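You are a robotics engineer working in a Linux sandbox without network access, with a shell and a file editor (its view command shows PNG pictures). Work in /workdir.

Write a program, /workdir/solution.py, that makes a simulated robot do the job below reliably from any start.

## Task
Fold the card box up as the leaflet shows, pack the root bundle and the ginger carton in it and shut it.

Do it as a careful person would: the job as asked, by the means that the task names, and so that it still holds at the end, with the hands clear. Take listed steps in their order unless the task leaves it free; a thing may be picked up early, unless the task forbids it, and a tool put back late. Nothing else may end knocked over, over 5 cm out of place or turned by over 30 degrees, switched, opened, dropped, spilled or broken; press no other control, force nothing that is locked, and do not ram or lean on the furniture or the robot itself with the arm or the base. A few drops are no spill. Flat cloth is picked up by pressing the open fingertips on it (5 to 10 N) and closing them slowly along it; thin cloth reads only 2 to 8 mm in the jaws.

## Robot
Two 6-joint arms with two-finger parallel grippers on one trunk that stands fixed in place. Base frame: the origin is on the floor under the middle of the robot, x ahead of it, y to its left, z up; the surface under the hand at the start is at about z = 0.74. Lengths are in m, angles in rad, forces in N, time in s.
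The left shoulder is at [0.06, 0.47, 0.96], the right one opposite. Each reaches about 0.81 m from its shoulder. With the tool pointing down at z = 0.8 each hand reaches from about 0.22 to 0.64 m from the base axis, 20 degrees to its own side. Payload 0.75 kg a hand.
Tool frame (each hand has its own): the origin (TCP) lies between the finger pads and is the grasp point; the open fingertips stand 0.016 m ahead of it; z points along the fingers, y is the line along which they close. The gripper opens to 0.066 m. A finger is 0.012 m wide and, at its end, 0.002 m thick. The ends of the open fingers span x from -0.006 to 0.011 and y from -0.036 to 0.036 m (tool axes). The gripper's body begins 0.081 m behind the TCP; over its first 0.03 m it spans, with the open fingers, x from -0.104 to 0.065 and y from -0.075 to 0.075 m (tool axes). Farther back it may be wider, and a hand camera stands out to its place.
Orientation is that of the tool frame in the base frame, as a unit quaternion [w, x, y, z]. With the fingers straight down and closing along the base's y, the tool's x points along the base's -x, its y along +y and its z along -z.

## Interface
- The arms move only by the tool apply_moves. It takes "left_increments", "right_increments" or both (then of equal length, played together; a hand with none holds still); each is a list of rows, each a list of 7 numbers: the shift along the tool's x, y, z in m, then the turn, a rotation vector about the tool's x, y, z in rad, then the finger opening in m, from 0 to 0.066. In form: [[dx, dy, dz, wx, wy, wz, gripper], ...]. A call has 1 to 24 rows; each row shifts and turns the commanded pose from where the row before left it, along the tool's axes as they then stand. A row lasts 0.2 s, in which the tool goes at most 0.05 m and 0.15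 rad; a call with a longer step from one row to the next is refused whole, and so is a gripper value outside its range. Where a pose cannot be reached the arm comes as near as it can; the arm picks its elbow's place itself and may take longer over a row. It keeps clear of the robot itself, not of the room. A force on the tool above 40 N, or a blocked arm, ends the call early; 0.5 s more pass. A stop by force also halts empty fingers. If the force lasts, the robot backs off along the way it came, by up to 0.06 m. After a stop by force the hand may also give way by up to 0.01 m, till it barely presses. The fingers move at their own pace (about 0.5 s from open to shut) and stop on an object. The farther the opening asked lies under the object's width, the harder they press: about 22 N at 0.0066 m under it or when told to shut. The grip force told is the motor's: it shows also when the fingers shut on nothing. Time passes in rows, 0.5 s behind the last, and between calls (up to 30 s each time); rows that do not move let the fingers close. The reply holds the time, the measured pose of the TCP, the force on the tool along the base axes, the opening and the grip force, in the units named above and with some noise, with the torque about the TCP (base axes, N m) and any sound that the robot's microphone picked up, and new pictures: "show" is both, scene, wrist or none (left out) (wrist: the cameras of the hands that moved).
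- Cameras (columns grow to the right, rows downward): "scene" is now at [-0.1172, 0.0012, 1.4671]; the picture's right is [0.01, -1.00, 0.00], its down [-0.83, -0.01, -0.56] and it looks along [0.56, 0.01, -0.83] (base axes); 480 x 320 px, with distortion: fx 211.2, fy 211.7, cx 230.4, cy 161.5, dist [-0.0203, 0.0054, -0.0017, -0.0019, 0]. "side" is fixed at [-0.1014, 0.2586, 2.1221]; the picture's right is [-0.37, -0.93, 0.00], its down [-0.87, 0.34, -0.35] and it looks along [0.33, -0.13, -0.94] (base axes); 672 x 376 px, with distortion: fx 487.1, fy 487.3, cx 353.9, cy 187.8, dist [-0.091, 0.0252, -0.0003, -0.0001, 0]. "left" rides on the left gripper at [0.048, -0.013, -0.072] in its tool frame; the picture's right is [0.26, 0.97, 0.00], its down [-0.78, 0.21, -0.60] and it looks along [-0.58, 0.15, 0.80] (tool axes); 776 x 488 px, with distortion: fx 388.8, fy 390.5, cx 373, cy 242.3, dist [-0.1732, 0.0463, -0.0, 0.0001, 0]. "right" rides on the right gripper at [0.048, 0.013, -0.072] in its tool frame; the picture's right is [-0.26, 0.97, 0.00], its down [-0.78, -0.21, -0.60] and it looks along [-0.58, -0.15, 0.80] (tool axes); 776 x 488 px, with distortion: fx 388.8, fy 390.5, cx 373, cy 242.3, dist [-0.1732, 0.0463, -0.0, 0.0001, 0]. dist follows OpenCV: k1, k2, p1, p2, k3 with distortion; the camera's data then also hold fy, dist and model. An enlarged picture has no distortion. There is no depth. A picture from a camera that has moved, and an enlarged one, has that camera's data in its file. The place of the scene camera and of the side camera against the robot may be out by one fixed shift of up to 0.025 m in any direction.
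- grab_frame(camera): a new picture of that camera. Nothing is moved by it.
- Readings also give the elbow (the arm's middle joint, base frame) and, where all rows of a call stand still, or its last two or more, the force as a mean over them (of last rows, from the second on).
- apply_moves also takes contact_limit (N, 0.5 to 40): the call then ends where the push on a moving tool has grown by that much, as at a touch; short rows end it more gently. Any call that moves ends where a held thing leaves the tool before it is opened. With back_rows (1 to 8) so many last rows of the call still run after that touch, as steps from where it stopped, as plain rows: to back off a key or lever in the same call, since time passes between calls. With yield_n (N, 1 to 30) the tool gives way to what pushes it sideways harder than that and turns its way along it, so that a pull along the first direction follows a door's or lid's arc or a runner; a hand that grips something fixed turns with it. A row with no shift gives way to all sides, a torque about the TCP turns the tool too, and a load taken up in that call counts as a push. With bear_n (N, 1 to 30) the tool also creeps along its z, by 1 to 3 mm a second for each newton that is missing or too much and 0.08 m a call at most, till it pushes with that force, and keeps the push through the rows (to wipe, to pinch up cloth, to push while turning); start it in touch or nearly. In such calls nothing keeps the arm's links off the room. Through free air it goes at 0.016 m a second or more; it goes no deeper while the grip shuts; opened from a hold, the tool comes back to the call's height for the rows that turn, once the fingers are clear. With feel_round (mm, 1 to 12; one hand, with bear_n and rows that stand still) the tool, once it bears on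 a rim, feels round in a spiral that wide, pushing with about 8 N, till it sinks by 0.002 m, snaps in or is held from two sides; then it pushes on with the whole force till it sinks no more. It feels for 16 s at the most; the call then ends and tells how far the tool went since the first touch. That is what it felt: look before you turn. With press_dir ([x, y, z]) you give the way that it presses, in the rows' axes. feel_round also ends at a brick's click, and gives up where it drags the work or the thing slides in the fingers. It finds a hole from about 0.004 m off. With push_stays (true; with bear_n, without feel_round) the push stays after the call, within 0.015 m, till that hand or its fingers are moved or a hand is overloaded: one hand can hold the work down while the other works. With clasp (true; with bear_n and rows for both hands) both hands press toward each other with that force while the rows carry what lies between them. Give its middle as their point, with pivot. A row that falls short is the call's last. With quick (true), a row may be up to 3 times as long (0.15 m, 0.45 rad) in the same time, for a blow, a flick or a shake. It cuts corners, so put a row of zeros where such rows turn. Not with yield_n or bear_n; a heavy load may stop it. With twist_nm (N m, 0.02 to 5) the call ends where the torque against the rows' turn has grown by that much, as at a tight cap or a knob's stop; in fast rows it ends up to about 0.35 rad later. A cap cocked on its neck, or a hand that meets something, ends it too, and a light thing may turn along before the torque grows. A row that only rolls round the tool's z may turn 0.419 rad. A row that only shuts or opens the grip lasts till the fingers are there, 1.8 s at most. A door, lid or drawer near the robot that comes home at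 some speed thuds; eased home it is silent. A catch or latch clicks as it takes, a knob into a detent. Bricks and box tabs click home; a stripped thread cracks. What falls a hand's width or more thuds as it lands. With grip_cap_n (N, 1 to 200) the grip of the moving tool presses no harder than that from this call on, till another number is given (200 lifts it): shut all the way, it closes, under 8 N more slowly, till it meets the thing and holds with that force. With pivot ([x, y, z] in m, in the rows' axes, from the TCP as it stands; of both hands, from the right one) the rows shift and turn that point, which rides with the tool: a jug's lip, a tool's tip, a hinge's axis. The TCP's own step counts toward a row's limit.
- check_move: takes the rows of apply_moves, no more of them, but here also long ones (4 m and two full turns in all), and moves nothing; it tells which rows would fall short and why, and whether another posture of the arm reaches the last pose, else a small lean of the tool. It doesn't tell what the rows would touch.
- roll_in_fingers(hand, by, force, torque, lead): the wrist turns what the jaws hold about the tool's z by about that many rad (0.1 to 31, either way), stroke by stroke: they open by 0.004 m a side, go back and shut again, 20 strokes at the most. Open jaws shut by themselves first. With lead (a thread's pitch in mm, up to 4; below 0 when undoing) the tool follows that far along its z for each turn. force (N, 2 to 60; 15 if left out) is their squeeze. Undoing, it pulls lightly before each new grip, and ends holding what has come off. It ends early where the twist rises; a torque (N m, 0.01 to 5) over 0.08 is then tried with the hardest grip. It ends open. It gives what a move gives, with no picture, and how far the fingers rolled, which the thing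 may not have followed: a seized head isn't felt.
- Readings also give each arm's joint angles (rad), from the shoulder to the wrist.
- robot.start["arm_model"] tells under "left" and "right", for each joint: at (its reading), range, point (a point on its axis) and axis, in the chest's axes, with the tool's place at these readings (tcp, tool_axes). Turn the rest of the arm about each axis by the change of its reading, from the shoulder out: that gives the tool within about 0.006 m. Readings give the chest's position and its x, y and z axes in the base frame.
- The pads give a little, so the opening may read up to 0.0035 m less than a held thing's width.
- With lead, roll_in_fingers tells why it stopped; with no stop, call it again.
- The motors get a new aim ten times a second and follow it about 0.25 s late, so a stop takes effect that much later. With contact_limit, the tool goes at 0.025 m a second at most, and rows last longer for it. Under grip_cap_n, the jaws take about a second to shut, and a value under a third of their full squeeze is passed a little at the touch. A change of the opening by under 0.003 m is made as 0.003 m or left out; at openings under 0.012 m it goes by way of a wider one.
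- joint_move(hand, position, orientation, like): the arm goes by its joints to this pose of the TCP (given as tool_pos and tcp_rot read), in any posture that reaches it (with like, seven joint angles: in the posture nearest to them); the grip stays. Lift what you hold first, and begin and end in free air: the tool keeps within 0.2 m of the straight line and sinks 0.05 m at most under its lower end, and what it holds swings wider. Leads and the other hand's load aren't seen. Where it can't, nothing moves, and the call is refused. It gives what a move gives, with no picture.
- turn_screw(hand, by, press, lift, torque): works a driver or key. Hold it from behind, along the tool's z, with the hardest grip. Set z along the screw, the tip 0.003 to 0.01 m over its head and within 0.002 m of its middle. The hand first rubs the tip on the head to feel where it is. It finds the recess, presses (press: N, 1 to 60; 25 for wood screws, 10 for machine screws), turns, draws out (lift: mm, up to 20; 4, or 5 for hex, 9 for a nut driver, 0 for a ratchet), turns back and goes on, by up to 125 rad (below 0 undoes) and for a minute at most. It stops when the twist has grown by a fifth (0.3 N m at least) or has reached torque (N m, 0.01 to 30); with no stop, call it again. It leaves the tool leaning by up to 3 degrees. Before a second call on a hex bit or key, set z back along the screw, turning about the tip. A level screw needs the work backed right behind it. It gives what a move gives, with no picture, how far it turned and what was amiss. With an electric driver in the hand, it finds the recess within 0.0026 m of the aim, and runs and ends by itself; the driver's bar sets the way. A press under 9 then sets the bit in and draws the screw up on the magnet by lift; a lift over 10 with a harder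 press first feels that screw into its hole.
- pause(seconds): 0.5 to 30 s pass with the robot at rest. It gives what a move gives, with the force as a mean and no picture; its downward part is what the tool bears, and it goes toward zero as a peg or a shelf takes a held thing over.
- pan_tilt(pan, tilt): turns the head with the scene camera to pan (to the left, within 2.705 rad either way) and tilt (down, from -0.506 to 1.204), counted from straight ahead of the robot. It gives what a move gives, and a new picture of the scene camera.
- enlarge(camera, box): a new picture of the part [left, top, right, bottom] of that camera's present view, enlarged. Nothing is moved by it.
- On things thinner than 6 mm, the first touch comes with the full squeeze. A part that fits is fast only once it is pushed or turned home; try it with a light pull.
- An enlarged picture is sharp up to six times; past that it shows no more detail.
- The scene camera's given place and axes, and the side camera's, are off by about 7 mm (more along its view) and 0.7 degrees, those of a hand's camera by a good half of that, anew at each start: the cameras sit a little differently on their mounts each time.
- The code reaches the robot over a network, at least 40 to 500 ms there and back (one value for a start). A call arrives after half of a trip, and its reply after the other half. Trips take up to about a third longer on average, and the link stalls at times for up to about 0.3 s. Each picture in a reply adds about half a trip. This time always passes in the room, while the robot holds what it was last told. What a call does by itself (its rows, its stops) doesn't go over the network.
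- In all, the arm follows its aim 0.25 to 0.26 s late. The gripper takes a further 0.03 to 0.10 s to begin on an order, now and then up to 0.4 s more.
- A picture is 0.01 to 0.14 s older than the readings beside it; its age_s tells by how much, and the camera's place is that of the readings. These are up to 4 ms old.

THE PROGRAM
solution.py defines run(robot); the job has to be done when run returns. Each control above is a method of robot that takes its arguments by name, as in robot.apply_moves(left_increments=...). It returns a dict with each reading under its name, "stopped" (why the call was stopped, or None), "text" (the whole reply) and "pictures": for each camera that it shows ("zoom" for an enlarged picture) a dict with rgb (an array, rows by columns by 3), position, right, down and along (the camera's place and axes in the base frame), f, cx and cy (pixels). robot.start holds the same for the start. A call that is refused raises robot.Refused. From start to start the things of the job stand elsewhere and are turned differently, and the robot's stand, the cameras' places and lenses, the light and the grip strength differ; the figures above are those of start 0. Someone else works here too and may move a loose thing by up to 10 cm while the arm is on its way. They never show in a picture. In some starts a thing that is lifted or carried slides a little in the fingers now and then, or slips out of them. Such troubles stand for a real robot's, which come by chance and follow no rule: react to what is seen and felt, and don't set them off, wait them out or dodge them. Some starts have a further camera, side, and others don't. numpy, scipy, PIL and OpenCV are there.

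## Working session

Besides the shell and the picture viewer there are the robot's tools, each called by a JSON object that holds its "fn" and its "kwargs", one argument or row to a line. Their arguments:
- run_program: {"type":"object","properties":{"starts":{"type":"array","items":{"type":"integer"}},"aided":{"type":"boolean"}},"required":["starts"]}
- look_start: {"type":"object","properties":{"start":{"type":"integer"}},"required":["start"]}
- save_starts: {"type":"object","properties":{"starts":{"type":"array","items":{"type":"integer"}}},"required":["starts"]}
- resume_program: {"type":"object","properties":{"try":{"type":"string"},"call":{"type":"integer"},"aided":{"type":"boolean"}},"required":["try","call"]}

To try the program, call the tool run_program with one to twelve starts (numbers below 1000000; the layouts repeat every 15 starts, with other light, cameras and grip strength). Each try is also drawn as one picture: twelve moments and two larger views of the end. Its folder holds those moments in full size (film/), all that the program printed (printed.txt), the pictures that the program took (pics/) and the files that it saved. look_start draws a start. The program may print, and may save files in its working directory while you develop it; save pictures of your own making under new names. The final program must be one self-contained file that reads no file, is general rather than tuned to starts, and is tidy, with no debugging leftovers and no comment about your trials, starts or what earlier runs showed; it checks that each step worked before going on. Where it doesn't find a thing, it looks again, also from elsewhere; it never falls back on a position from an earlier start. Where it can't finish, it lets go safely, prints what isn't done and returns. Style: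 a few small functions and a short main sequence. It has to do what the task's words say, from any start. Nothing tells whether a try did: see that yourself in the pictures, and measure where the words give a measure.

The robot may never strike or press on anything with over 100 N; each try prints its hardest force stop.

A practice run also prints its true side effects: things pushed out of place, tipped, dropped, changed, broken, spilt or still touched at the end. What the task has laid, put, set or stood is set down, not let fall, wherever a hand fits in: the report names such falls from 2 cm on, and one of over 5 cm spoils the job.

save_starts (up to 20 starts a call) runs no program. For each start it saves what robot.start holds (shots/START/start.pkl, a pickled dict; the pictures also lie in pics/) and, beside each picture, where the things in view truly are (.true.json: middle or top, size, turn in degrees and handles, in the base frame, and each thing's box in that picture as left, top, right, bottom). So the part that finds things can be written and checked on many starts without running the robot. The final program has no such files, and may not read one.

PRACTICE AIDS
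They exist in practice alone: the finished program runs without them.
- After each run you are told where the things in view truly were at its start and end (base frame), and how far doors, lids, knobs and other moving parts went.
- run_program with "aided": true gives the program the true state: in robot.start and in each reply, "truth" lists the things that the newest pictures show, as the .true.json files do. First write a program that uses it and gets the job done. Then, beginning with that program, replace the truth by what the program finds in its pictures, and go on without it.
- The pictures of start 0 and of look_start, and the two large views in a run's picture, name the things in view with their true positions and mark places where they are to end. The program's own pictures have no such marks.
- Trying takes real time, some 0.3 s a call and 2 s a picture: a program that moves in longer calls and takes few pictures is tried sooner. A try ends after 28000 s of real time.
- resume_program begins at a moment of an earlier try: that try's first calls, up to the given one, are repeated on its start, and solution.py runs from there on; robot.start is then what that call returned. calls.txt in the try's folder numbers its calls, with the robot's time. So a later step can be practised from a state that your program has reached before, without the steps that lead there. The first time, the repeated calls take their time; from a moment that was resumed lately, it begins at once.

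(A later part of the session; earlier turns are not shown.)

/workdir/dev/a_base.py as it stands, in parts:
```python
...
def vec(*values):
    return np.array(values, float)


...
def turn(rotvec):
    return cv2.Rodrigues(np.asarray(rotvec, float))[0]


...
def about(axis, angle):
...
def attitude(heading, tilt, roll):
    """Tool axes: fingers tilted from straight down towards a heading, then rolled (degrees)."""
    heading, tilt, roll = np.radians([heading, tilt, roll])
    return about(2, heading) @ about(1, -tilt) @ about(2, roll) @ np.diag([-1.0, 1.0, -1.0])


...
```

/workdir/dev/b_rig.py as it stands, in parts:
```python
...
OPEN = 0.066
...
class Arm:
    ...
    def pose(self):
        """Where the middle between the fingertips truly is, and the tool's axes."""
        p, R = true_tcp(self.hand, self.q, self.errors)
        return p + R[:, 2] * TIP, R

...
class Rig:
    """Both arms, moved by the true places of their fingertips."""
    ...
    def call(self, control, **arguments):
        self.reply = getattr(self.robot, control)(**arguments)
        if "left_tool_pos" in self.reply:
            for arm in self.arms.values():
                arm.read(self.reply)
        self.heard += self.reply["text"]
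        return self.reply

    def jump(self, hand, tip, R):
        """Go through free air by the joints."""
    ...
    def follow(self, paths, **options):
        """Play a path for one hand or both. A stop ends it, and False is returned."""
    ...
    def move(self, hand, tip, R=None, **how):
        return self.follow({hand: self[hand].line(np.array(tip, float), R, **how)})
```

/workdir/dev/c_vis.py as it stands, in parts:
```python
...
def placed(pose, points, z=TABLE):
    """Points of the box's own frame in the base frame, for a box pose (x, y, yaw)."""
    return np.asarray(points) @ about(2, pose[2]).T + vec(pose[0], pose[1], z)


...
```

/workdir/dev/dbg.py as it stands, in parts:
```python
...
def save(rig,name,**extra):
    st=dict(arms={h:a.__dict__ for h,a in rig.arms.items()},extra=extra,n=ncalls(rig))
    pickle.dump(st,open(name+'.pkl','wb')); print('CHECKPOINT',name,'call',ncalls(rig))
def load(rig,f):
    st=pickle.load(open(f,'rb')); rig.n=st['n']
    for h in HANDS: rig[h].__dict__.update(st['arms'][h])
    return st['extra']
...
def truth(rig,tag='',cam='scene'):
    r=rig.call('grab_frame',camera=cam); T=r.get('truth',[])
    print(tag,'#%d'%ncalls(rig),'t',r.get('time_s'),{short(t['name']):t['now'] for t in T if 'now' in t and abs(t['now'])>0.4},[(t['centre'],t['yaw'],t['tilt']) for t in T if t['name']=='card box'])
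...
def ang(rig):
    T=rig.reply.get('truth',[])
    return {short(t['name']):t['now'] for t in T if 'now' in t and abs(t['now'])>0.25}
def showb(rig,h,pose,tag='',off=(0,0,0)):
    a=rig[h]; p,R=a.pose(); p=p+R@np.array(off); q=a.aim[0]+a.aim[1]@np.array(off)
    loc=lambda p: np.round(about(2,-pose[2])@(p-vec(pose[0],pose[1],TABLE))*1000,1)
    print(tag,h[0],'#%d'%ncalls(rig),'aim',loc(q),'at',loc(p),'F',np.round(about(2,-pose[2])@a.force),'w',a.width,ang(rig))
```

```bash
cd /workdir/dev; cat a_base.py b_rig.py
```

```text
import numpy as np
import cv2
from scipy import ndimage
from scipy.optimize import least_squares
from scipy.spatial.transform import Rotation

HANDS = ("left", "right")
SIDE = {"left": 1.0, "right": -1.0}
TABLE = 0.74
CARD = 0.003
UP = np.array([0.0, 0.0, 1.0])


class Failed(Exception):
    """A step of the job could not be completed."""


# ---------------------------------------------------------------- geometry

def vec(*values):
    return np.array(values, float)


def unit(v):
    return v / np.linalg.norm(v, axis=-1, keepdims=True)


def turn(rotvec):
    return cv2.Rodrigues(np.asarray(rotvec, float))[0]


def rotvec(R):
    return Rotation.from_matrix(R).as_rotvec()


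def about(axis, angle):
    c, s = np.cos(angle), np.sin(angle)
    if axis == 0:
        return np.array([[1, 0, 0], [0, c, -s], [0, s, c]])
    if axis == 1:
        return np.array([[c, 0, s], [0, 1, 0], [-s, 0, c]])
    return np.array([[c, -s, 0], [s, c, 0], [0, 0, 1]])


def wrap(angle):
    return (angle + np.pi) % (2 * np.pi) - np.pi


def attitude(heading, tilt, roll):
    """Tool axes: fingers tilted from straight down towards a heading, then rolled (degrees)."""
    heading, tilt, roll = np.radians([heading, tilt, roll])
    return about(2, heading) @ about(1, -tilt) @ about(2, roll) @ np.diag([-1.0, 1.0, -1.0])


# ---------------------------------------------------------------- arm kinematics

UPPER_ARM, UPPER_BEND, FOREARM, WRIST_TO_TCP, TIP = 0.3059, 0.1961, 0.3, 0.1997, 0.016
TOOL_AT_ZERO = np.array([[0.0, 0, 1], [0, 1, 0], [-1, 0, 0]])
JOINT_RANGE = np.array([[-3.05, 3.05], [-1.81, 1.22], [0.04, 3.1], [-3.05, 3.05], [-1.83, 2.19], [-3.05, 3.05]])


def shoulder(hand):
    return vec(0.06, 0.47 * SIDE[hand], 0.96)


def chain(hand, q):
    """Elbow, wrist, TCP, tool axes and joint axes for six joint angles."""
    s = SIDE[hand]
    waist = about(2, -s * q[0])
    elbow = shoulder(hand) + waist @ vec(np.sin(q[1] + UPPER_BEND), 0, np.cos(q[1] + UPPER_BEND)) * UPPER_ARM
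    fore = waist @ about(1, q[1] + q[2] - np.pi / 2) @ about(0, -s * q[3])
    wrist = elbow + fore[:, 0] * FOREARM
    R = fore @ about(1, q[4]) @ about(0, -s * q[5]) @ TOOL_AT_ZERO
    axes = np.array([-s * UP, waist[:, 1], waist[:, 1], -s * fore[:, 0], fore[:, 1], -s * R[:, 2]])
    return elbow, wrist, wrist + R[:, 2] * WRIST_TO_TCP, R, axes


def forward(hand, q):
    return chain(hand, q)[2:4]


def jacobian(hand, q):
    elbow, wrist, tcp, R, axes = chain(hand, q)
    points = np.array([shoulder(hand), shoulder(hand), elbow, wrist, wrist, wrist])
    return np.cross(axes, tcp + R[:, 2] * TIP - points).T


def inverse(hand, p, R, near=None):
    """Joint angles for a TCP pose, in the posture nearest to `near`; None where it is out of reach."""
    s = SIDE[hand]
    d = p - R[:, 2] * WRIST_TO_TCP - shoulder(hand)
    azimuth, out, span = np.arctan2(d[1], d[0]), np.hypot(d[0], d[1]), np.linalg.norm(d)
    if not 0.1 < span < UPPER_ARM + FOREARM - 0.002:
        return None
    lean = np.arctan2(out, d[2]) - np.arccos((UPPER_ARM ** 2 + span ** 2 - FOREARM ** 2) / (2 * UPPER_ARM * span))
    pitch = np.arctan2(UPPER_ARM * np.cos(lean) - d[2], out - UPPER_ARM * np.sin(lean))
    M = (about(2, azimuth) @ about(1, pitch)).T @ R @ TOOL_AT_ZERO.T
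    bend = np.arccos(np.clip(M[0, 0], -1, 1))
    roll, spin = np.arctan2(M[1, 0], -M[2, 0]), np.arctan2(M[0, 1], M[0, 2])
    arm = [-s * azimuth, lean - UPPER_BEND, pitch + np.pi / 2 - lean + UPPER_BEND]
    postures = [vec(*arm, wrap(flip - s * roll), sign * bend, wrap(flip - s * spin))
                for flip, sign in ((0, 1), (np.pi, -1))]
    if near is None:
        return postures[0]
    return min(postures, key=lambda q: np.abs(q - near)[3:].sum())


def in_range(q, margin=0.0):
    return q is not None and bool(np.all(q > JOINT_RANGE[:, 0] + margin) and np.all(q < JOINT_RANGE[:, 1] - margin))


# ---------------------------------------------------------------- motion

OPEN = 0.066
PLAY_MIDDLE = vec(-0.0005, 0.0225, 0.005, 0.0, 0.0, 0.0)
PLAY_HALF = vec(0.003, 0.0175, 0.0075, 0.003, 0.004, 0.003)
JOINT_STIFFNESS = vec(150, 190, 350, 50, 100, 10)
WORK_MIDDLE = vec(0.35, 0.0, 0.8)


def true_tcp(hand, q, errors):
    """The TCP's true pose at these joint readings."""
    p, R = forward(hand, q + errors[:6])
    tilt = turn([*errors[15:], 0])
    return tilt @ (p - WORK_MIDDLE) + WORK_MIDDLE + errors[6:9], tilt @ R


class Arm:
    """One arm: its calibration, its readings and the pose that it was last told."""

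    def __init__(self, hand, reply):
        self.hand = hand
        self.errors = np.zeros(17)      # joint offsets, base shift, camera shift, camera turn, base tilt
        self.read(reply)
        self.told = forward(hand, self.q)
        self.sense = np.zeros(6)        # the way that each joint last ran
        self.grip = self.width
        self.aim = self.pose()
        self.push = np.zeros(3)

    def read(self, reply):
        w, x, y, z = reply[self.hand + "_tcp_rot"]
        joints = np.array(reply[self.hand + "_joint angles"])[[0, 1, 3, 4, 5, 6]]
        fine = inverse(self.hand, np.array(reply[self.hand + "_tool_pos"]),
                       Rotation.from_quat([x, y, z, w]).as_matrix(), joints)
        self.q = fine if fine is not None and np.abs(fine - joints).max() < 0.02 else joints
        self.width = reply[self.hand + "_gripper_width"]
        self.force = np.array(reply[self.hand + "_ft_force"])

    def pose(self):
        """Where the middle between the fingertips truly is, and the tool's axes."""
        p, R = true_tcp(self.hand, self.q, self.errors)
        return p + R[:, 2] * TIP, R

    def joints(self, tip, R, near=None):
        """The joint readings at which the fingertips truly have this pose."""
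        near = None if near is None else near + self.errors[:6]
        back = turn([*self.errors[15:], 0]).T
        p = back @ (tip - R[:, 2] * TIP - self.errors[6:9] - WORK_MIDDLE) + WORK_MIDDLE
        q = inverse(self.hand, p, back @ R, near)
        return q - self.errors[:6] if in_range(q) else None

    def commands(self, path):
        """Poses to command so that the tips follow a path, allowing for the play in the joints."""
        last, result = self.q, []
        for tip, R, grip, push in path:
            q = self.joints(tip, R, last)
            if q is None:
                raise Failed("the %s hand cannot reach %s" % (self.hand, np.round(tip, 3)))
            self.sense = np.clip(self.sense + (q - last) / 0.0015, -1, 1)
            load = jacobian(self.hand, q).T @ push / JOINT_STIFFNESS
            result.append((*forward(self.hand, q - PLAY_MIDDLE + PLAY_HALF * self.sense + load), grip))
            last = q
        return result

    def line(self, tip, R=None, grip=None, push=(0, 0, 0), step=0.02, rows=1, start=None):
        """A straight path from the last aim."""
        tip0, R0, _, push0 = start or (*self.aim, self.grip, self.push)
        R = R0 if R is None else R
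        grip = (start[2] if start else self.grip) if grip is None else grip
        w = rotvec(R0.T @ R)
        n = int(max(rows, np.ceil(np.linalg.norm(tip - tip0) / step), np.ceil(np.linalg.norm(w) / 0.11)))
        return [(tip0 + (tip - tip0) * t, R0 @ turn(w * t), grip, push0 + (np.array(push) - push0) * t)
                for t in np.arange(1, n + 1) / n]


def increments(start, poses, parts):
    """Rows for apply_moves; the step to each pose is cut into so many parts."""
    (p, R), rows = start, []
    for (p1, R1, grip), n in zip(poses, parts):
        shift, w = (p1 - p) / n, rotvec(R.T @ R1) / n
        for i in range(n):
            rows.append([*map(float, (R @ turn(w * i)).T @ shift), *map(float, w), float(np.clip(grip, 0, OPEN))])
        p, R = p1, R1
    return rows


def parts_needed(start, poses):
    poses = [start] + poses
    return [int(max(np.linalg.norm(b[0] - a[0]) / 0.048, np.linalg.norm(rotvec(a[1].T @ b[1])) / 0.145)) + 1
            for a, b in zip(poses, poses[1:])]


class Rig:
    """Both arms, moved by the true places of their fingertips."""

    def __init__(self, robot):
        self.robot = robot
        self.reply = robot.start
        self.arms = {hand: Arm(hand, robot.start) for hand in HANDS}
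        self.heard = ""

    def __getitem__(self, hand):
        return self.arms[hand]

    def call(self, control, **arguments):
        self.reply = getattr(self.robot, control)(**arguments)
        if "left_tool_pos" in self.reply:
            for arm in self.arms.values():
                arm.read(self.reply)
        self.heard += self.reply["text"]
        return self.reply

    def jump(self, hand, tip, R):
        """Go through free air by the joints."""
        arm = self[hand]
        q = arm.joints(np.array(tip), R)
        if q is None:
            raise Failed("the %s hand cannot reach %s" % (hand, np.round(tip, 3)))
        p, told = forward(hand, q - PLAY_MIDDLE)
        x, y, z, w = Rotation.from_matrix(told).as_quat()
        self.call("joint_move", hand=hand, position=p.tolist(), orientation=[w, x, y, z],
                  like=np.insert(q, 2, 0.0).tolist())
        arm.told, arm.aim, arm.push = (p, told), (np.array(tip, float), R), np.zeros(3)
        arm.sense = np.clip((q - arm.q) / PLAY_HALF, -1, 1)

    def follow(self, paths, **options):
        """Play a path for one hand or both. A stop ends it, and False is returned."""
        n = max(map(len, paths.values()))
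        paths = {hand: path + path[-1:] * (n - len(path)) for hand, path in paths.items()}
        poses = {hand: self[hand].commands(path) for hand, path in paths.items()}
        parts = np.max([parts_needed(self[hand].told, poses[hand]) for hand in paths], axis=0)
        rows = {hand: increments(self[hand].told, poses[hand], parts) for hand in paths}
        for hand, path in paths.items():
            arm = self[hand]
            arm.told, arm.aim, arm.grip, arm.push = poses[hand][-1][:2], path[-1][:2], path[-1][2], path[-1][3]
        for first in range(0, parts.sum(), 24):
            chunk = {hand + "_increments": rows[hand][first:first + 24] for hand in paths}
            if self.call("apply_moves", **chunk, **options)["stopped"]:
                print("stopped:", self.reply["stopped"])
                for hand in paths:
                    arm = self[hand]
                    arm.told, arm.aim, arm.push = forward(hand, arm.q), arm.pose(), np.zeros(3)
                return False
        return True

    def move(self, hand, tip, R=None, **how):
        return self.follow({hand: self[hand].line(np.array(tip, float), R, **how)})
```

```bash
cd /workdir/dev; cat c_vis.py dbg.py; cat e5.py; cat b.sh p.sh
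```

```text
# ---------------------------------------------------------------- cameras

class View:
    """A picture with its camera's pose and lens."""

    def __init__(self, picture, position=None, axes=None):
        self.picture = picture
        self.rgb = picture["rgb"]
        self.position = np.array(picture["position"]) if position is None else position
        self.axes = np.stack([picture[k] for k in ("right", "down", "along")], 1) if axes is None else axes
        self.focal = vec(picture["f"], picture.get("fy", picture["f"]))
        self.centre = vec(picture["cx"], picture["cy"])
        self.dist = np.array(picture.get("dist", np.zeros(5)), float)

    def moved(self, x):
        return View(self.picture, self.position + x[:3], turn(x[3:6]) @ self.axes)

    def project(self, points):
        d = (points - self.position) @ self.axes
        x, y = np.clip(d[..., :2] / np.maximum(d[..., 2:], 1e-3), -2, 2).T
        k1, k2, p1, p2, k3 = self.dist
        r2 = x * x + y * y
        gain = 1 + r2 * (k1 + r2 * (k2 + r2 * k3))
        bent = np.stack([x * gain + 2 * p1 * x * y + p2 * (r2 + 2 * x * x),
                         y * gain + 2 * p2 * x * y + p1 * (r2 + 2 * y * y)]).T
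        return bent * self.focal + self.centre

    def on_plane(self, pixels, z):
        K = np.array([[self.focal[0], 0, self.centre[0]], [0, self.focal[1], self.centre[1]], [0, 0, 1]])
        flat = cv2.undistortPointsIter(np.array(pixels, float).reshape(-1, 1, 2), K, self.dist, None, None,
                                       (cv2.TERM_CRITERIA_COUNT, 30, 0)).reshape(-1, 2)
        rays = np.c_[flat, np.ones(len(flat))] @ self.axes.T
        return self.position + rays * (z - self.position[2]) / rays[:, 2:]

    def card_or_table(self):
        """+1 where the picture shows brown card, -1 where it shows the blue table, else 0."""
        rgb = cv2.GaussianBlur(self.rgb.astype(np.float32), (0, 0), 0.8)
        r, g, b = rgb.transpose(2, 0, 1)
        warm = (r - b) / (r + g + b + 30)
        return ((warm > 0.05) & (r > 1.02 * g) & (r > 45)).astype(np.float32) - ((warm < -0.035) & (b > 45))

    def card_level(self):
        rgb = self.rgb.astype(np.float32)
        return cv2.GaussianBlur(rgb[..., 0] - 0.6 * rgb[..., 2], (0, 0), 0.7)


def sample(image, pixels):
    return ndimage.map_coordinates(image, [pixels[..., 1], pixels[..., 0]], order=1)


# ---------------------------------------------------------------- the flat blank

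HALF_OUTLINE = [
    (0, -178.3), (24, -178.3), (26, -181.4), (58, -181.4), (60, -178.3), (71.1, -178.3), (74.1, -131.3),
    (74.1, -126.2), (78, -126.2), (78, -82), (76.5, -74.4), (80.1, -74.4), (80.1, -134), (113, -134), (123, -114),
    (123, -74.4), (124.6, -74.4), (124.6, 74.4), (122.8, 74.4), (122.8, 108.7), (112.8, 128.8), (79.8, 128.8),
    (79.8, 74.4), (76.7, 74.4), (76.7, 125.8), (73.2, 125.8), (73.2, 131.5), (80, 133), (88, 138), (96, 147),
    (104, 159), (112.3, 175), (112.3, 245.7), (73.2, 260.9), (73.2, 268.5), (67.3, 268.5), (55.8, 307.5), (0, 307.5)]
OUTLINE = np.array(HALF_OUTLINE + [(-x, y) for x, y in HALF_OUTLINE[-2:0:-1]]) / 1000
SLOTS = [np.array([(s * 24, -72.6), (s * 24, -68.2), (s * 60, -68.2), (s * 60, -72.6)][::s]) / 1000 for s in (1, -1)]


def edge_points(polygons, step=0.004):
    """Points along the edges of flat polygons, and the outward normals there."""
    points, normals = [], []
    for polygon in polygons:
        for a, b in zip(polygon, np.roll(polygon, -1, 0)):
            length = np.linalg.norm(b - a)
            if length >= 0.008:
                d = (b - a) / length
                for t in np.linspace(0.002, length - 0.002, int((length - 0.004) / step) + 2)[1:-1]:
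                    points.append([*(a + d * t), 0.0])
                    normals.append([d[1], -d[0], 0.0])
    return np.array(points), np.array(normals)


EDGE, EDGE_NORMAL = edge_points([OUTLINE] + SLOTS)
EDGE_IS_OUTER = np.array([cv2.pointPolygonTest(np.float32(OUTLINE * 1000), tuple(p[:2] * 1000), True) < -6
                          for p in EDGE + EDGE_NORMAL * 0.01])


def placed(pose, points, z=TABLE):
    """Points of the box's own frame in the base frame, for a box pose (x, y, yaw)."""
    return np.asarray(points) @ about(2, pose[2]).T + vec(pose[0], pose[1], z)


def find_blank(view):
    """Search the whole table for the flat blank; returns its pose and how well it matches."""
    cell = 0.004
    xs, ys = np.arange(-0.25, 1.15, cell), np.arange(-0.9, 0.9, cell)
    grid = np.stack(np.broadcast_arrays(xs[:, None], ys[None], TABLE + CARD), -1)
    top = sample(view.card_or_table(), view.project(grid)) * ((xs > 0.08) & (xs < 0.85))[:, None]
    best, half = (-1, None), 85
    for yaw in np.radians(np.arange(-180, 180, 3)):
        shape = np.zeros((2 * half + 1,) * 2, np.uint8)
        corners = (OUTLINE @ about(2, yaw)[:2, :2].T / cell + half)[:, ::-1]
        cv2.fillPoly(shape, [np.int32(np.round(corners * 8))], 1, shift=3)
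        template = 2.0 * shape - cv2.dilate(shape, np.ones((9, 9))) - 0.7 * cv2.erode(shape, np.ones((9, 9)))
        score = cv2.matchTemplate(np.float32(top), np.float32(template), cv2.TM_CCORR) / np.abs(template).sum()
        i, j = np.unravel_index(score.argmax(), score.shape)
        if score[i, j] > best[0]:
            best = score[i, j], vec(xs[i + half], ys[j + half], yaw)
    return best[1], best[0]


def nearest_edges(level, usable, pixels, outward, reach):
    """Where the card's level drops most steeply along each outward line, and whether that is a clear edge."""
    steps = np.arange(-reach - 1, reach + 1.01, 0.5)
    lines = pixels[:, None] + outward[:, None] * steps[:, None]
    profile = sample(level, lines)
    drop = profile[:, :-2] - profile[:, 2:]
    k, i = np.clip(drop.argmax(1), 1, drop.shape[1] - 2), np.arange(len(pixels))
    a, b, c = drop[i, k - 1], drop[i, k], drop[i, k + 1]
    offset = steps[k + 1] + 0.5 * np.clip(0.5 * (a - c) / np.minimum(a - 2 * b + c, -1e-6), -1, 1)
    return pixels + outward * offset[:, None], (b > 7) & (sample(usable, lines).min(1) > 0.99)


def fit_outline(view, projector, x, spread, usable, coarse=True):
    """Fit parameters x, by which projector(x, points) draws the flat blank, to its outline in a picture."""
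    start, colours, level = x.copy(), view.card_or_table() * usable, view.card_level()
    rim, out = EDGE[EDGE_IS_OUTER][::2], EDGE_NORMAL[EDGE_IS_OUTER][::2]
    scale = view.focal[0] / np.linalg.norm(view.position - vec(0.4, 0, TABLE))
    for width in (0.012, 0.005) if coarse else ():
        blurred = cv2.GaussianBlur(colours, (0, 0), min(max(width * scale * 0.7, 1), 1000 * width))
        probes, sign = np.r_[rim - out * width, rim + out * width], np.repeat([1, -1], len(rim))
        x = least_squares(lambda x: np.r_[1 - sample(blurred, projector(x, probes)) * sign, (x - start) / spread],
                          x, x_scale=spread, max_nfev=30).x
    for reach in (8, 4, 2.5):
        pixels = projector(x, EDGE)
        along = unit(projector(x, EDGE + np.cross(EDGE_NORMAL, UP) * 0.001) - pixels + 1e-9)
        outward = np.c_[along[:, 1], -along[:, 0]]
        outward *= np.sign(((projector(x, EDGE + EDGE_NORMAL * 0.001) - pixels) * outward).sum(1))[:, None]
        found, good = nearest_edges(level, usable, pixels, outward, reach)
        good &= EDGE_IS_OUTER | (reach < 5)
        fit = least_squares(lambda x: np.r_[((projector(x, EDGE[good]) - found[good]) * outward[good]).sum(1),
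                                            0.3 * (x - start) / spread],
                            x, loss="cauchy", f_scale=reach / 4, x_scale=spread)
        x = fit.x
    return x, int((np.abs(fit.fun[:-len(x)]) < 0.8).sum()), fit.jac


def not_fingers(view):
    """Mask of a hand camera's picture without the dark fingers."""
    dark = np.uint8(cv2.GaussianBlur(view.rgb, (0, 0), 1.5).max(2) < 55)
    return 1 - np.float32(cv2.dilate(cv2.morphologyEx(dark, cv2.MORPH_OPEN, np.ones((11, 11))), np.ones((9, 9))))


def locate_camera(view, pose, usable, search=0.0):
    """Find a camera's true pose from the blank that it sees."""
    def projector(x, points):
        return view.moved(x).project(placed(pose, points, TABLE + CARD))

    x = np.zeros(6)
    if search:
        blurred = cv2.GaussianBlur(view.card_or_table() * usable, (0, 0), 12)
        rim, out = EDGE[EDGE_IS_OUTER][::2], EDGE_NORMAL[EDGE_IS_OUTER][::2]
        probes, sign = np.r_[rim - out * 0.012, rim + out * 0.012], np.repeat([1, -1], len(rim))
        swings = np.arange(-search, search + 0.01, 0.03)
        guesses = [np.r_[0, 0, 0, view.axes @ vec(a, b, c)] for a in swings for b in swings for c in (-0.06, 0, 0.06)]
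        x = max(guesses, key=lambda x: sample(blurred, projector(x, probes)) @ sign)
    x, count, weight = fit_outline(view, projector, x, np.repeat([0.02, 0.1], 3), usable)
    return view.moved(x), count, np.linalg.cholesky(weight.T @ weight).T


# ---------------------------------------------------------------- calibration

ERROR_SPREAD = np.r_[np.radians([1.0, 1.0, 1.0, 2.0, 2.0, 3.0]), [0.006] * 3, [0.005] * 3, np.radians([0.5] * 5)]


def camera_mount(hand):
    """A hand camera's nominal place and axes in the tool frame."""
    s = SIDE[hand]
    right = unit(vec(0.2559 * s, 0.9667, 0))
    along = unit(vec(-0.597 * right[1], 0.597 * right[0], 0.8024))
    return vec(0.0482, -0.0129 * s, -0.072), np.stack([right, np.cross(along, right), along], 1)


def camera_pose(hand, q, errors):
    p, R = true_tcp(hand, q, errors)
    place, axes = camera_mount(hand)
    return p + R @ (place + errors[9:12]), R @ turn(errors[12:15]) @ axes


def hand_view(rig, hand):
    """A new picture of a hand's camera with its calibrated pose, and the joint readings that belong to it."""
    view = View(rig.call("grab_frame", camera=hand)["pictures"][hand])
    place, axes = camera_mount(hand)
    R = Rotation.from_matrix(view.axes @ axes.T).as_matrix()
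    q = inverse(hand, view.position - R @ place, R, rig[hand].q)
    q = rig[hand].q if q is None else q
    return View(view.picture, *camera_pose(hand, q, rig[hand].errors)), q


def solve_errors(rig, sights, pose):
    """Fit both arms' errors and the blank's pose to the camera poses found from the blank."""
    spread = np.r_[0.03, 0.03, 0.05, ERROR_SPREAD, ERROR_SPREAD]

    def misfit(x):
        errors, yaw = dict(zip(HANDS, x[3:].reshape(2, -1))), about(2, x[2])
        out = [np.r_[x[:3] - pose, x[3:]] / spread]
        for hand, q, position, axes, weight in sights:
            p, R = camera_pose(hand, q, errors[hand])
            out.append(weight @ np.r_[yaw.T @ (p - vec(x[0], x[1], 0)) - position, rotvec(yaw.T @ R @ axes.T)])
        return np.concatenate(out)

    fit = least_squares(misfit, np.r_[pose, rig["left"].errors, rig["right"].errors], x_scale=spread, loss="soft_l1",
                        f_scale=2.0, max_nfev=15)
    rig["left"].errors, rig["right"].errors = fit.x[3:].reshape(2, -1)
    return fit.x[:3], np.abs(fit.fun[len(spread):]).reshape(-1, 6).max(1)


def sight(rig, hand, pose):
    """One calibration picture: joint readings, and the camera's pose in the blank's frame with its weight."""
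    view, q = hand_view(rig, hand)
    view, count, weight = locate_camera(view, pose, not_fingers(view), search=0.12)
    if count < 90:
        return None
    back = about(2, -pose[2])
    rotate = np.kron(np.eye(2), back)
    cover = rotate @ np.linalg.inv(weight.T @ weight) @ rotate.T * 0.25 + np.diag(np.repeat([3e-4, 1e-3], 3) ** 2)
    return (hand, q, back @ (view.position - vec(pose[0], pose[1], 0)), back @ view.axes,
            np.linalg.cholesky(np.linalg.inv(cover)).T)


def park(rig, hand):
    rig.jump(hand, vec(0.27, 0.5 * SIDE[hand], 1.02), attitude(0, 0, 0))


def look_pose(arm, target, heading, tilt, roll, distance):
    """A hand pose from which its camera looks at a target past the open fingers."""
    R = attitude(heading, tilt, roll)
    place, axes = camera_mount(arm.hand)
    return target - R @ axes @ unit(vec(0, -0.15, 1)) * distance + R @ (vec(0, 0, TIP) - place), R


CALIBRATION_LOOKS = [(50, 5, 0), (55, 5, 90), (60, 30, 160), (95, 40, 90), (10, 35, 100), (10, 30, -80), (60, 0, -100),
                     (100, 25, -60)]


def calibrate(rig, pose):
    sights = []
    for hand in HANDS:
        s, arm = SIDE[hand], rig[hand]
        target = placed(pose, vec(0, 0.04, 0))
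        target[:2] = np.clip(target[:2], [0.36, -0.1], [0.45, 0.1])
        for heading, tilt, roll in CALIBRATION_LOOKS:
            tip, R = look_pose(arm, target, -s * heading, tilt, s * roll, 0.27)
            tip[:] = np.clip(tip[0], 0.27, 0.45), tip[1], max(tip[2], 0.86)
            for _ in range(20):
                q = arm.joints(tip, R)
                if in_range(q, 0.1) and q[2] > 0.7:
                    break
                tip[1] += s * 0.015
            else:
                continue
            rig.jump(hand, tip, R)
            seen = sight(rig, hand, pose)
            if seen:
                sights.append(seen)
                pose, misses = solve_errors(rig, sights, pose)
        park(rig, hand)
    print("calibration", len(sights), np.round(misses, 1))
    return pose


import pickle, os
np.set_printoptions(precision=4, suppress=True, linewidth=170)
def ncalls(rig): return getattr(rig,'n',0)
_call=Rig.call
def _counted(self,control,**a):
    r=_call(self,control,**a); self.n=ncalls(self)+1
    for l in r['text'].split('\n'):
        if not l.startswith(('left','right','time_s','chest','head')) and 'f, cx and cy' not in l and l.strip() not in ('','taken'): print('   TEXT',self.n,l[:260])
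    return r
Rig.call=_counted
def save(rig,name,**extra):
    st=dict(arms={h:a.__dict__ for h,a in rig.arms.items()},extra=extra,n=ncalls(rig))
    pickle.dump(st,open(name+'.pkl','wb')); print('CHECKPOINT',name,'call',ncalls(rig))
def load(rig,f):
    st=pickle.load(open(f,'rb')); rig.n=st['n']
    for h in HANDS: rig[h].__dict__.update(st['arms'][h])
    return st['extra']
def show(rig,h,tag=''):
    a=rig[h]; p,R=a.pose()
    print(tag,h[0],'#%d'%ncalls(rig),'aim',np.round(a.aim[0]*1000,1),'err',np.round((p-a.aim[0])*1000,1),'rot',np.round(np.degrees(rotvec(R@a.aim[1].T)),1),'F',a.force,'w',a.width)
def short(n): return ''.join(w[0] for w in n[9:].split()) if n[9:]!='lid' else 'lid'
def truth(rig,tag='',cam='scene'):
    r=rig.call('grab_frame',camera=cam); T=r.get('truth',[])
    print(tag,'#%d'%ncalls(rig),'t',r.get('time_s'),{short(t['name']):t['now'] for t in T if 'now' in t and abs(t['now'])>0.4},[(t['centre'],t['yaw'],t['tilt']) for t in T if t['name']=='card box'])
def snap(rig,P,half=40,cam='scene'):
    if not hasattr(rig,'cams'): rig.cams={}
    if cam not in rig.cams: rig.cams[cam]=View(rig.call('grab_frame',camera=cam)['pictures'][cam])
    u,v=rig.cams[cam].project(np.array(P))
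    return rig.call('enlarge',camera=cam,box=[float(u-half),float(v-half/1.5),float(u+half),float(v+half/1.5)])['pictures']['zoom']
def ang(rig):
    T=rig.reply.get('truth',[])
    return {short(t['name']):t['now'] for t in T if 'now' in t and abs(t['now'])>0.25}
def showb(rig,h,pose,tag='',off=(0,0,0)):
    a=rig[h]; p,R=a.pose(); p=p+R@np.array(off); q=a.aim[0]+a.aim[1]@np.array(off)
    loc=lambda p: np.round(about(2,-pose[2])@(p-vec(pose[0],pose[1],TABLE))*1000,1)
    print(tag,h[0],'#%d'%ncalls(rig),'aim',loc(q),'at',loc(p),'F',np.round(about(2,-pose[2])@a.force),'w',a.width,ang(rig))
def run(robot):
    rig=Rig(robot); pose=load(rig,'/workdir/runs/006_start3/cal.pkl')['pose']
    yaw=np.degrees(pose[2]); B=lambda x,y,z: placed(pose,vec(x,y,z)/1000); D=lambda *v: about(2,pose[2])@vec(*v)
    L,R='left','right'
    RL=attitude(yaw,45,0)
    rig.jump(L,B(-30,0,60),RL); rig.move(L,B(-30,0,14),grip=0.0,step=0.015)
    rig.move(L,B(-30,0,9),push=(0,0,-12),rows=3); showb(rig,L,pose)
    RR=attitude(yaw+180,25,-90); o=vec(0,-0.033,0)
    def P(x,y,z): return B(x,y,z)-RR@o
    rig.jump(R,P(135,20,50),RR); truth(rig)
    rig.move(R,P(129,20,8),step=0.015)
    rig.move(R,P(129,20,2.5),push=(0,0,-3),rows=3)
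    z0=(rig[R].pose()[0]+rig[R].pose()[1]@o)[2]*1000-740
    rig.move(R,P(123,20,z0),push=D(-6,0,-2),rows=3); showb(rig,R,pose,'',o)
    rig.move(R,P(123,20,z0),push=D(-10,0,0),rows=2); showb(rig,R,pose,'',o)
    def arc(r,a): a=np.radians(a); return 77.5+r*np.cos(a),20,1.5+r*np.sin(a)
    for a0 in (0,15,30,45):
        path=[(P(*arc(46.5,a+1.5)),RR,OPEN,D(-10*np.cos(np.radians(a)),0,-10*np.sin(np.radians(a)))) for a in np.arange(a0+2.5,a0+15.1,2.5)]
        rig.follow({R:path}); showb(rig,R,pose,'',o)
    rig.move(R,P(*arc(60,60)),rows=2); showb(rig,R,pose,'rel',o)
    rig.call('pause',seconds=5); print(ang(rig))
    RR=attitude(yaw+180,45,-90); o=vec(0,0,0)
    rig.move(R,P(150,20,50),RR,grip=0.0)
    rig.move(R,P(135,20,10));showb(rig,R,pose,'',o)
    rig.move(R,P(115,20,8),step=0.005);showb(rig,R,pose,'',o)
    save(rig,'under',pose=pose)
    for a in (60,75,90,105,120,135,150):
        path=[(P(*arc(40,t)),RR,0,vec(0,0,0)) for t in np.linspace(max(a-75,15),a-5,8)]
        rig.follow({R:path}); showb(rig,R,pose,'fold',o)
        rig.follow({R:[(P(*arc(40,t)),RR,0,vec(0,0,0)) for t in np.linspace(a-5,max(a-75,15),6)]}); print('   released',ang(rig))
    rig.call('pause',seconds=10); print(ang(rig))
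    rig.call('pause',seconds=30); print(ang(rig))
    rig.call('pause',seconds=30); print(ang(rig))
    snap(rig,B(60,0,20),60)
#!/bin/bash
cd /workdir; cat dev/[a-h]_*.py dev/dbg.py dev/$1.py > solution.py; python3 -m py_compile solution.py
#!/bin/bash
cat $(ls -d /workdir/runs/* | tail -1)/printed.txt
```

View /workdir/start0/pics/000_side.png

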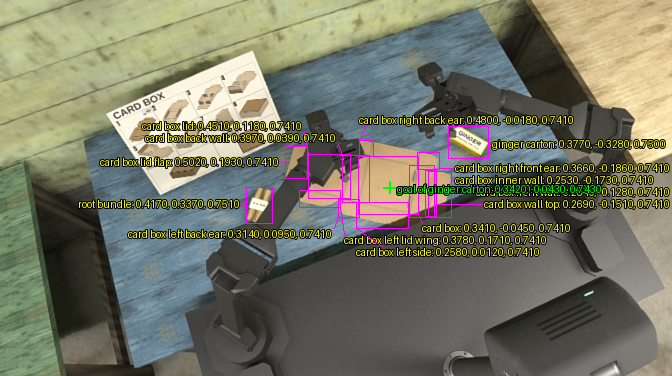

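```bash
cd /workdir; ls runs/011_start3 runs/011_start3/pics | head -60; cat dev/e6.py; cat runs/011_start3/printed.txt; cat dev/poses.json | head -30; ls; ls shots/3; cat shots/3/pics/*scene.true.json | head -150
```

```text
runs/011_start3:
calls.txt
film
film.png
pics
printed.txt
solution.py
under.pkl

runs/011_start3/pics:
055_scene.json
055_scene.png
097_scene.json
097_scene.png
098_zoom.json
098_zoom.png
def run(robot):
    rig=Rig(robot); pose=load(rig,'/workdir/runs/006_start3/cal.pkl')['pose']
    yaw=np.degrees(pose[2]); B=lambda x,y,z: placed(pose,vec(x,y,z)/1000)
    log=[]; rng=np.random.default_rng(0)
    def rec(h,tag):
        r=rig.call('pause',seconds=0.5); a=rig[h]
        log.append((h,tag,a.q.copy(),inverse(h,*a.told,a.q),a.sense.copy(),np.array(r.get(h+'_mean force',r[h+'_ft_force'])),np.array(r[h+'_ft_torque']),a.push.copy(),a.pose()[0]-a.aim[0]))
    h='right'
    for RR,P in ((attitude(yaw+180,45,90),B(170,20,0)),(attitude(50,0,0),B(190,0,0)),(attitude(20,35,90),B(170,60,0))):
        rig.jump(h,P+UP*0.08,RR); rig.move(h,P+UP*0.06,grip=0.0,rows=3)
        for i in range(8):
            rig.move(h,P+UP*0.06+rng.uniform(-0.02,0.02,3),turn(rng.uniform(-.05,.05,3))@RR,step=0.01); rec(h,'free')
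        rig.move(h,P+UP*0.02,RR); rig.move(h,P+UP*0.001,RR,step=0.005); rec(h,'c'); show(rig,h)
        for push in ((0,0,-2),(0,0,-4),(0,0,-8),(3,0,-8),(-3,0,-8),(0,3,-8),(0,-3,-8),(0,0,-4),(0,0,0)):
            rig.move(h,P+UP*0.001,push=push,rows=2); rec(h,'c'); show(rig,h,str(push))
        rig.move(h,P+UP*0.06)
    pickle.dump(log,open('log.pkl','wb'))
 l #40 aim [-30.   0.   9.] at [-30.3   0.6   9.5] F [-12.  -2.  23.] w 0.0 {}
 #42 t None {} [([0.312, -0.007, 0.741], -72.0, 0)]
 r #45 aim [123.  20.   3.] at [125.6  20.2   3.1] F [ 16. -16.   8.] w 0.066 {}
 r #46 aim [123.  20.   3.] at [125.4  20.3   3.2] F [ 22. -19.   7.] w 0.0661 {}
 r #47 aim [122.1  20.   14.7] at [125.4  19.4   8.3] F [ 13.  -0. -10.] w 0.066 {'rs': 6.3}
 r #48 aim [117.1  20.   25.8] at [107.2  12.   20.8] F [ 3. -3. -9.] w 0.066 {}
 r #49 aim [109.5  20.   35.2] at [101.9  11.6  27.4] F [ 2. -0. -8.] w 0.066 {}
 r #50 aim [99.7 20.  42.4] at [97.7 10.8 31.3] F [ 1. -4. -7.] w 0.066 {}
rel r #51 aim [107.5  20.   53.5] at [108.9  19.4  52.3] F [-8. 15. -8.] w 0.066 {}
{}
 r #54 aim [135.  20.  10.] at [135.3  20.2   8.9] F [  4. -12.   7.] w 0.0 {}
 r #55 aim [115.  20.   8.] at [116.1  20.    7.9] F [  5. -13.   8.] w 0.0 {}
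CHECKPOINT under call 55
fold r #56 aim [100.4  20.   34.3] at [101.1  19.6  34.4] F [ 0.  3. -8.] w 0.0 {}
   released {}
fold r #58 aim [91.2 20.  39.1] at [91.5 19.6 37.3] F [ 1.  1. -7.] w 0.0 {}
   released {}
fold r #60 aim [81.  20.  41.3] at [81.7 20.2 40.1] F [ 4. -7. -2.] w 0.0 {}
   released {}
fold r #62 aim [70.6 20.  40.9] at [71.4 20.3 41. ] F [  6. -13.   7.] w 0.0 {}
   released {}
fold r #64 aim [60.6 20.  37.8] at [61.1 19.5 38.4] F [  7. -13.   5.] w 0.0 {}
   released {}
fold r #66 aim [51.8 20.  32.1] at [52.3 19.5 31.8] F [  7. -13.   6.] w 0.0 {}
   released {}
fold r #68 aim [44.7 20.  24.4] at [45.  20.3 23.6] F [  6. -12.   6.] w 0.0 {}
   released {}
{}
{}
{}
[[0.3407274367532701, -0.04466206242921603, -0.5968633538524328], [0.34423075273524845, -0.1723931340595363, -0.3171685692413484], [0.49881593840998795, 0.013017305902776099, 0.16350594984893027], [0.31152517201424224, -0.005318889844205748, -1.25917131269097], [0.3905992345269097, -0.04589868566997932, 2.5963027838031376], [0.347323885869016, 0.07465776748148907, -0.0994179822366212], [0.3271780524955009, 0.06975504587563185, -2.6149817006527996], [0.3783072654159118, 0.08959858525636148, -2.5254936204711136], [0.4029179444567289, 0.005994420390575245, -2.8614914141769696], [0.3733617460643505, -0.1053496686824215, -2.1899420862621053], [0.45696008016096823, -0.029365157079101603, -2.8385095768480615], [0.37701953382078485, 0.06426564217263021, 0.4491411164995353], [0.34281977468593394, -0.002793411899101529, -1.9276373349572422], [0.28523963703441124, 0.09384725274167281, -1.690862837239418], [0.4013015343279278, 0.03761829416701385, 0.14201963365586837]]NOTES.md
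__pycache__
dev
pics
runs
shots
solution.py
start0
pics
start.pkl
{"time_s": 0.0, "things": [{"name": "card box", "centre": [0.312, -0.005, 0.741], "size": [0.153, 0.153, 0.003], "yaw": -72.0, "tilt": 0, "foot_top_z": [0.74, 0.743], "box": [212, 127, 272, 175]}, {"name": "root bundle", "centre": [0.394, 0.244, 0.751], "size": [0.11, 0.05, 0.022], "yaw": -130.0, "tilt": 0, "foot_top_z": [0.74, 0.761], "box": [153, 117, 184, 142]}, {"name": "card box inside", "top": [0.313, -0.005, 0.743], "size": [0.126, 0.116], "yaw": -72.0}, {"name": "ginger carton", "centre": [0.518, -0.225, 0.75], "size": [0.11, 0.05, 0.021], "yaw": 176.0, "tilt": 0, "foot_top_z": [0.74, 0.761], "box": [293, 88, 309, 115]}, {"name": "card box right side", "centre": [0.342, -0.101, 0.741], "moves": "turns", "axis": [-0.95, -0.31, 0.0], "pivot": [0.335, -0.078, 0.741], "now": -0.0, "shut_open": [90.0, 0.0], "box": [255, 124, 285, 163]}, {"name": "card box right back ear", "centre": [0.438, -0.07, 0.741], "handles": [[0.456, -0.06, 0.741]], "moves": "turns", "axis": [0.31, -0.95, 0.0], "pivot": [0.412, -0.079, 0.741], "now": 0.0, "shut_open": [90.0, 0.0], "box": [251, 113, 268, 127]}, {"name": "card box right front ear", "centre": [0.245, -0.132, 0.741], "handles": [[0.222, -0.135, 0.741]], "moves": "turns", "axis": [-0.31, 0.95, 0.0], "pivot": [0.273, -0.124, 0.741], "now": -0.0, "shut_open": [90.0, 0.0], "box": [272, 159, 290, 175]}, {"name": "card box left back ear", "centre": [0.376, 0.121, 0.741], "handles": [[0.399, 0.118, 0.741]], "moves": "turns", "axis": [0.31, -0.95, 0.0], "pivot": [0.35, 0.113, 0.741], "now": 0.0, "shut_open": [90.0, 0.0], "box": [197, 126, 211, 142]}, {"name": "card box left side", "centre": [0.281, 0.09, 0.741], "moves": "turns", "axis": [0.95, 0.31, 0.0], "pivot": [0.288, 0.067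, 0.741], "now": -0.0, "shut_open": [90.0, 0.0], "box": [199, 138, 224, 174]}, {"name": "card box back wall", "centre": [0.407, 0.025, 0.741], "moves": "turns", "axis": [0.31, -0.95, 0.0], "pivot": [0.384, 0.018, 0.741], "now": -0.0, "shut_open": [90.0, 0.0], "box": [209, 116, 255, 137]}, {"name": "card box left lid wing", "centre": [0.474, 0.142, 0.741], "handles": [[0.48, 0.158, 0.741]], "moves": "turns", "axis": [0.95, 0.31, 0.0], "pivot": [0.476, 0.123, 0.741], "now": 0.0, "shut_open": [90.0, 0.0], "box": [191, 99, 210, 125]}, {"name": "card box right lid wing", "centre": [0.529, -0.03, 0.741], "handles": [[0.544, -0.04, 0.741]], "moves": "turns", "axis": [-0.95, -0.31, 0.0], "pivot": [0.521, -0.014, 0.741], "now": 0.0, "shut_open": [90.0, 0.0], "box": [237, 89, 255, 115]}, {"name": "card box front wall", "centre": [0.216, -0.036, 0.741], "moves": "turns", "axis": [-0.31, 0.95, 0.0], "pivot": [0.239, -0.029, 0.741], "now": -0.0, "shut_open": [90.0, 0.0], "box": [233, 164, 277, 175]}, {"name": "card box left front ear", "centre": [0.183, 0.059, 0.741], "handles": [[0.165, 0.043, 0.741]], "moves": "turns", "axis": [-0.31, 0.95, 0.0], "pivot": [0.211, 0.069, 0.741], "now": -0.0, "shut_open": [90.0, 0.0]}, {"name": "card box wall top", "centre": [0.19, -0.045, 0.741], "moves": "turns", "axis": [-0.31, 0.95, 0.0], "pivot": [0.193, -0.044, 0.741], "now": -0.0, "shut_open": [90.0, 0.0]}, {"name": "card box lid", "centre": [0.498, 0.055, 0.741], "moves": "turns", "axis": [0.31, -0.95, 0.0], "pivot": [0.43, 0.033, 0.741], "now": 0.0, "shut_open": [90.0, 0.0], "box": [200, 88, 249, 126]}]}
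```

```bash
cd /workdir/dev; cat > e7.py <<'EOF'
def run(robot):
    rig=Rig(robot); pose=load(rig,'/workdir/runs/006_start3/cal.pkl')['pose']
    yaw=np.degrees(pose[2]); B=lambda x,y,z: placed(pose,vec(x,y,z)/1000); D=lambda *v: about(2,pose[2])@vec(*v)
    h='right'; R0=attitude(yaw+90,0,0); X0=62.0; Y0=0
    def P(phi,w,dz=0):
        T=turn(-np.radians(phi)*D(0,1,0)); return B(X0,Y0,4+dz)+T@D(w/2000,0,0),T@R0
    def geo(th):
        th=np.radians(th); dx,dz=76.6+48*np.cos(th)-X0,48*np.sin(th)-3
        return np.degrees(np.arctan2(dz,dx)),np.hypot(dx,dz)
    rig.jump(h,*P(-3,66,50)); truth(rig)
    rig.move(h,*P(-3,66,6),step=0.015); showb(rig,h,pose)
    rig.move(h,*P(-3,66),push=(0,0,-12),rows=4); showb(rig,h,pose)
    rig.call('grab_frame',camera=h)
    rig.follow({h:[(*P(-3,63),0.0,vec(0,0,-12))]*4},grip_cap_n=8); showb(rig,h,pose)
    rig.call('grab_frame',camera=h)
    for a0 in (0,10,20,30):
        rig.follow({h:[(*P(*geo(a)),0.0,vec(0,0,-12)) for a in np.arange(a0+2,a0+10.1,2)]}); showb(rig,h,pose,str(geo(a0+10)))
        rig.call('grab_frame',camera=h)
    rig.follow({h:[(*P(geo(40)[0],66),OPEN,vec(0,0,-6))]*4}); showb(rig,h,pose,'rel')
    rig.call('pause',seconds=5); print(ang(rig))
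    rig.call('grab_frame',camera=h)
    save(rig,'s',pose=pose)
EOF
./b.sh e7
```

```text
(no output)
```

{"fn": "resume_program", "kwargs": {
  "try": "006_start3",
  "call": 37,
  "aided": true
}}

```text
start 3: the program ran to its end; ended at 92 s after 18 calls; force stops 0; side effects: order box is still touched; picture: runs/012_start3/film.png
truly, at the start (base frame, m): card box middle [0.312, -0.005, 0.741], turned -72.0 degrees; root bundle middle [0.394, 0.244, 0.751], turned -130.0 degrees; card box inside top [0.313, -0.005, 0.743], turned -72.0 degrees; ginger carton middle [0.518, -0.225, 0.75], turned 176.0 degrees; card box right side middle [0.342, -0.101, 0.741], turned to -0.0 degrees (shut 90.0, open 0.0); card box right back ear middle [0.438, -0.07, 0.741], turned to 0.0 degrees (shut 90.0, open 0.0); card box right front ear middle [0.245, -0.132, 0.741], turned to -0.0 degrees (shut 90.0, open 0.0); card box left back ear middle [0.376, 0.121, 0.741], turned to 0.0 degrees (shut 90.0, open 0.0); card box left side middle [0.281, 0.09, 0.741], turned to -0.0 degrees (shut 90.0, open 0.0); card box back wall middle [0.407, 0.025, 0.741], turned to -0.0 degrees (shut 90.0, open 0.0); card box left lid wing middle [0.474, 0.142, 0.741], turned to 0.0 degrees (shut 90.0, open 0.0); card box right lid wing middle [0.529, -0.03, 0.741], turned to 0.0 degrees (shut 90.0, open 0.0); card box front wall middle [0.216, -0.036, 0.741], turned to -0.0 degrees (shut 90.0, open 0.0); card box left front ear middle [0.183, 0.059, 0.741], turned to -0.0 degrees (shut 90.0, open 0.0); card box wall top middle [0.19, -0.045, 0.741], turned to -0.0 degrees (shut 90.0, open 0.0); card box lid middle [0.498, 0.055, 0.741], turned to 0.0 degrees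 (shut 90.0, open 0.0)
truly, at the end (base frame, m): card box middle [0.313, -0.005, 0.741], turned -72.0 degrees; root bundle middle [0.394, 0.244, 0.751], turned -130.0 degrees; card box inside top [0.314, -0.004, 0.743], turned -72.0 degrees; ginger carton middle [0.518, -0.225, 0.75], turned 176.0 degrees; card box right side middle [0.345, -0.099, 0.748], turned to 15.3 degrees (shut 90.0, open 0.0); card box right back ear middle [0.439, -0.067, 0.748], turned to 0.1 degrees (shut 90.0, open 0.0); card box right front ear middle [0.247, -0.132, 0.748], turned to 0.0 degrees (shut 90.0, open 0.0); card box front wall middle [0.217, -0.036, 0.742], turned to 0.1 degrees (shut 90.0, open 0.0); card box back wall middle [0.408, 0.027, 0.742], turned to 0.1 degrees (shut 90.0, open 0.0); card box wall top middle [0.191, -0.045, 0.742], turned to -0.0 degrees (shut 90.0, open 0.0); card box inner wall middle [0.166, -0.054, 0.742], turned to -0.0 degrees (shut 90.0, open 0.0); card box left side middle [0.281, 0.091, 0.742], turned to 0.1 degrees (shut 90.0, open 0.0); card box right lid wing middle [0.531, -0.027, 0.742], turned to 0.0 degrees (shut 90.0, open 0.0); card box left back ear middle [0.376, 0.123, 0.742], turned to 0.0 degrees (shut 90.0, open 0.0); card box left front ear middle [0.184, 0.058, 0.742], turned to -0.0 degrees (shut 90.0, open 0.0); card box lid middle [0.499, 0.058, 0.742], turned to -0.1 degrees (shut 90.0, open 0.0)
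truly, parts that move: card box right side turns from 90 (shut) to 0 (open) degrees: -0 at the start, -0 to 39 on the way, 15.3 at the end; card box right back ear turns from 90 (shut) to 0 (open) degrees: 0 at the start, 0 to 0.1 on the way, 0.1 at the end; card box right front ear turns from 90 (shut) to 0 (open) degrees: -0 at the start, -0 to -0 on the way, 0 at the end; card box left back ear turns from 90 (shut) to 0 (open) degrees: 0 at the start, 0 to 0 on the way, 0 at the end; card box left side turns from 90 (shut) to 0 (open) degrees: -0 at the start, -0 to 0.1 on the way, 0.1 at the end; card box back wall turns from 90 (shut) to 0 (open) degrees: -0 at the start, -0 to 0.1 on the way, 0.1 at the end; card box left lid wing turns from 90 (shut) to 0 (open) degrees: 0 at the start, 0 to 0 on the way, 0 at the end; card box right lid wing turns from 90 (shut) to 0 (open) degrees: 0 at the start, 0 to 0 on the way, 0 at the end
 #39 t None {} [([0.312, -0.005, 0.741], -72.0, 0)]
 r #40 aim [95.  -0.   8.3] at [94.6 -0.4  8.1] F [-1.  4.  5.] w 0.066 {}
 r #41 aim [95.  -0.   2.3] at [95.6 -1.6  3.3] F [ 10. -15.  25.] w 0.066 {}
 r #43 aim [93.5 -0.   2.4] at [97.1 -1.4  3.3] F [ 11. -11.  29.] w 0.0622 {}
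(np.float64(4.928420091771173), np.float64(62.10036933427878)) r #45 aim [92.9 -0.   6.7] at [95.  -0.4  7.7] F [ 15. -17.  22.] w 0.0595 {'rs': 9.6}
(np.float64(12.665116485320246), np.float64(61.1942103145039)) r #47 aim [91.9 -0.  10.7] at [93.9 -0.4 11.6] F [ 15. -14.  21.] w 0.0588 {'rs': 19.3}
(np.float64(20.49927456193516), np.float64(59.96650069784186)) r #49 aim [90.1 -0.  14.5] at [91.8  0.  15.6] F [ 17. -16.  22.] w 0.0578 {'rs': 29.4}
(np.float64(28.46734133930454), np.float64(58.43564887879518)) r #51 aim [87.7  0.  17.9] at [89.6  0.1 19.1] F [ 15. -13.  22.] w 0.0564 {'rs': 39.0}
rel r #53 aim [91.  -0.  19.7] at [92.1  0.9 21.1] F [-13.  15.   3.] w 0.0643 {'rs': 15.3}
{'rs': 15.3}
CHECKPOINT s call 55
```

```bash
cd /workdir; cat dev/mont.py; python3 dev/mont.py 012_start3 '*right.png' 3 1500
```

```text
import sys,glob,cv2,numpy as np
run=glob.glob(f'/workdir/runs/{int(sys.argv[1]):03d}_*')[0]
pat=sys.argv[2] if len(sys.argv)>2 else 'zoom'
cols=int(sys.argv[3]) if len(sys.argv)>3 else 3
w=int(sys.argv[4]) if len(sys.argv)>4 else 480
sl=eval('slice(%s)'%sys.argv[5]) if len(sys.argv)>5 else slice(None)
fs=sorted(f for f in glob.glob(run+'/pics/*.png') if any(p in f.split('/')[-1] for p in pat.split(',')) and not f.split('/')[-1].startswith('000'))[sl]
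I=[]
for f in fs:
    im=cv2.imread(f); im=np.clip(255*(im/255.)**0.8,0,255).astype(np.uint8)
    im=cv2.resize(im,(w,int(w/1.6)),interpolation=cv2.INTER_AREA); cv2.putText(im,f.split('/')[-1][:3],(3,16),0,0.55,(0,255,255),2); I.append(im)
while len(I)%cols: I.append(I[0]*0)
cv2.imwrite('/tmp/a.png',np.vstack([np.hstack(I[i:i+cols]) for i in range(0,len(I),cols)]))Traceback (most recent call last):
  File "/workdir/dev/mont.py", line 2, in <module>
    run=glob.glob(f'/workdir/runs/{int(sys.argv[1]):03d}_*')[0]
                                   ~~~^^^^^^^^^^^^^
ValueError: invalid literal for int() with base 10: '012_start3'
```

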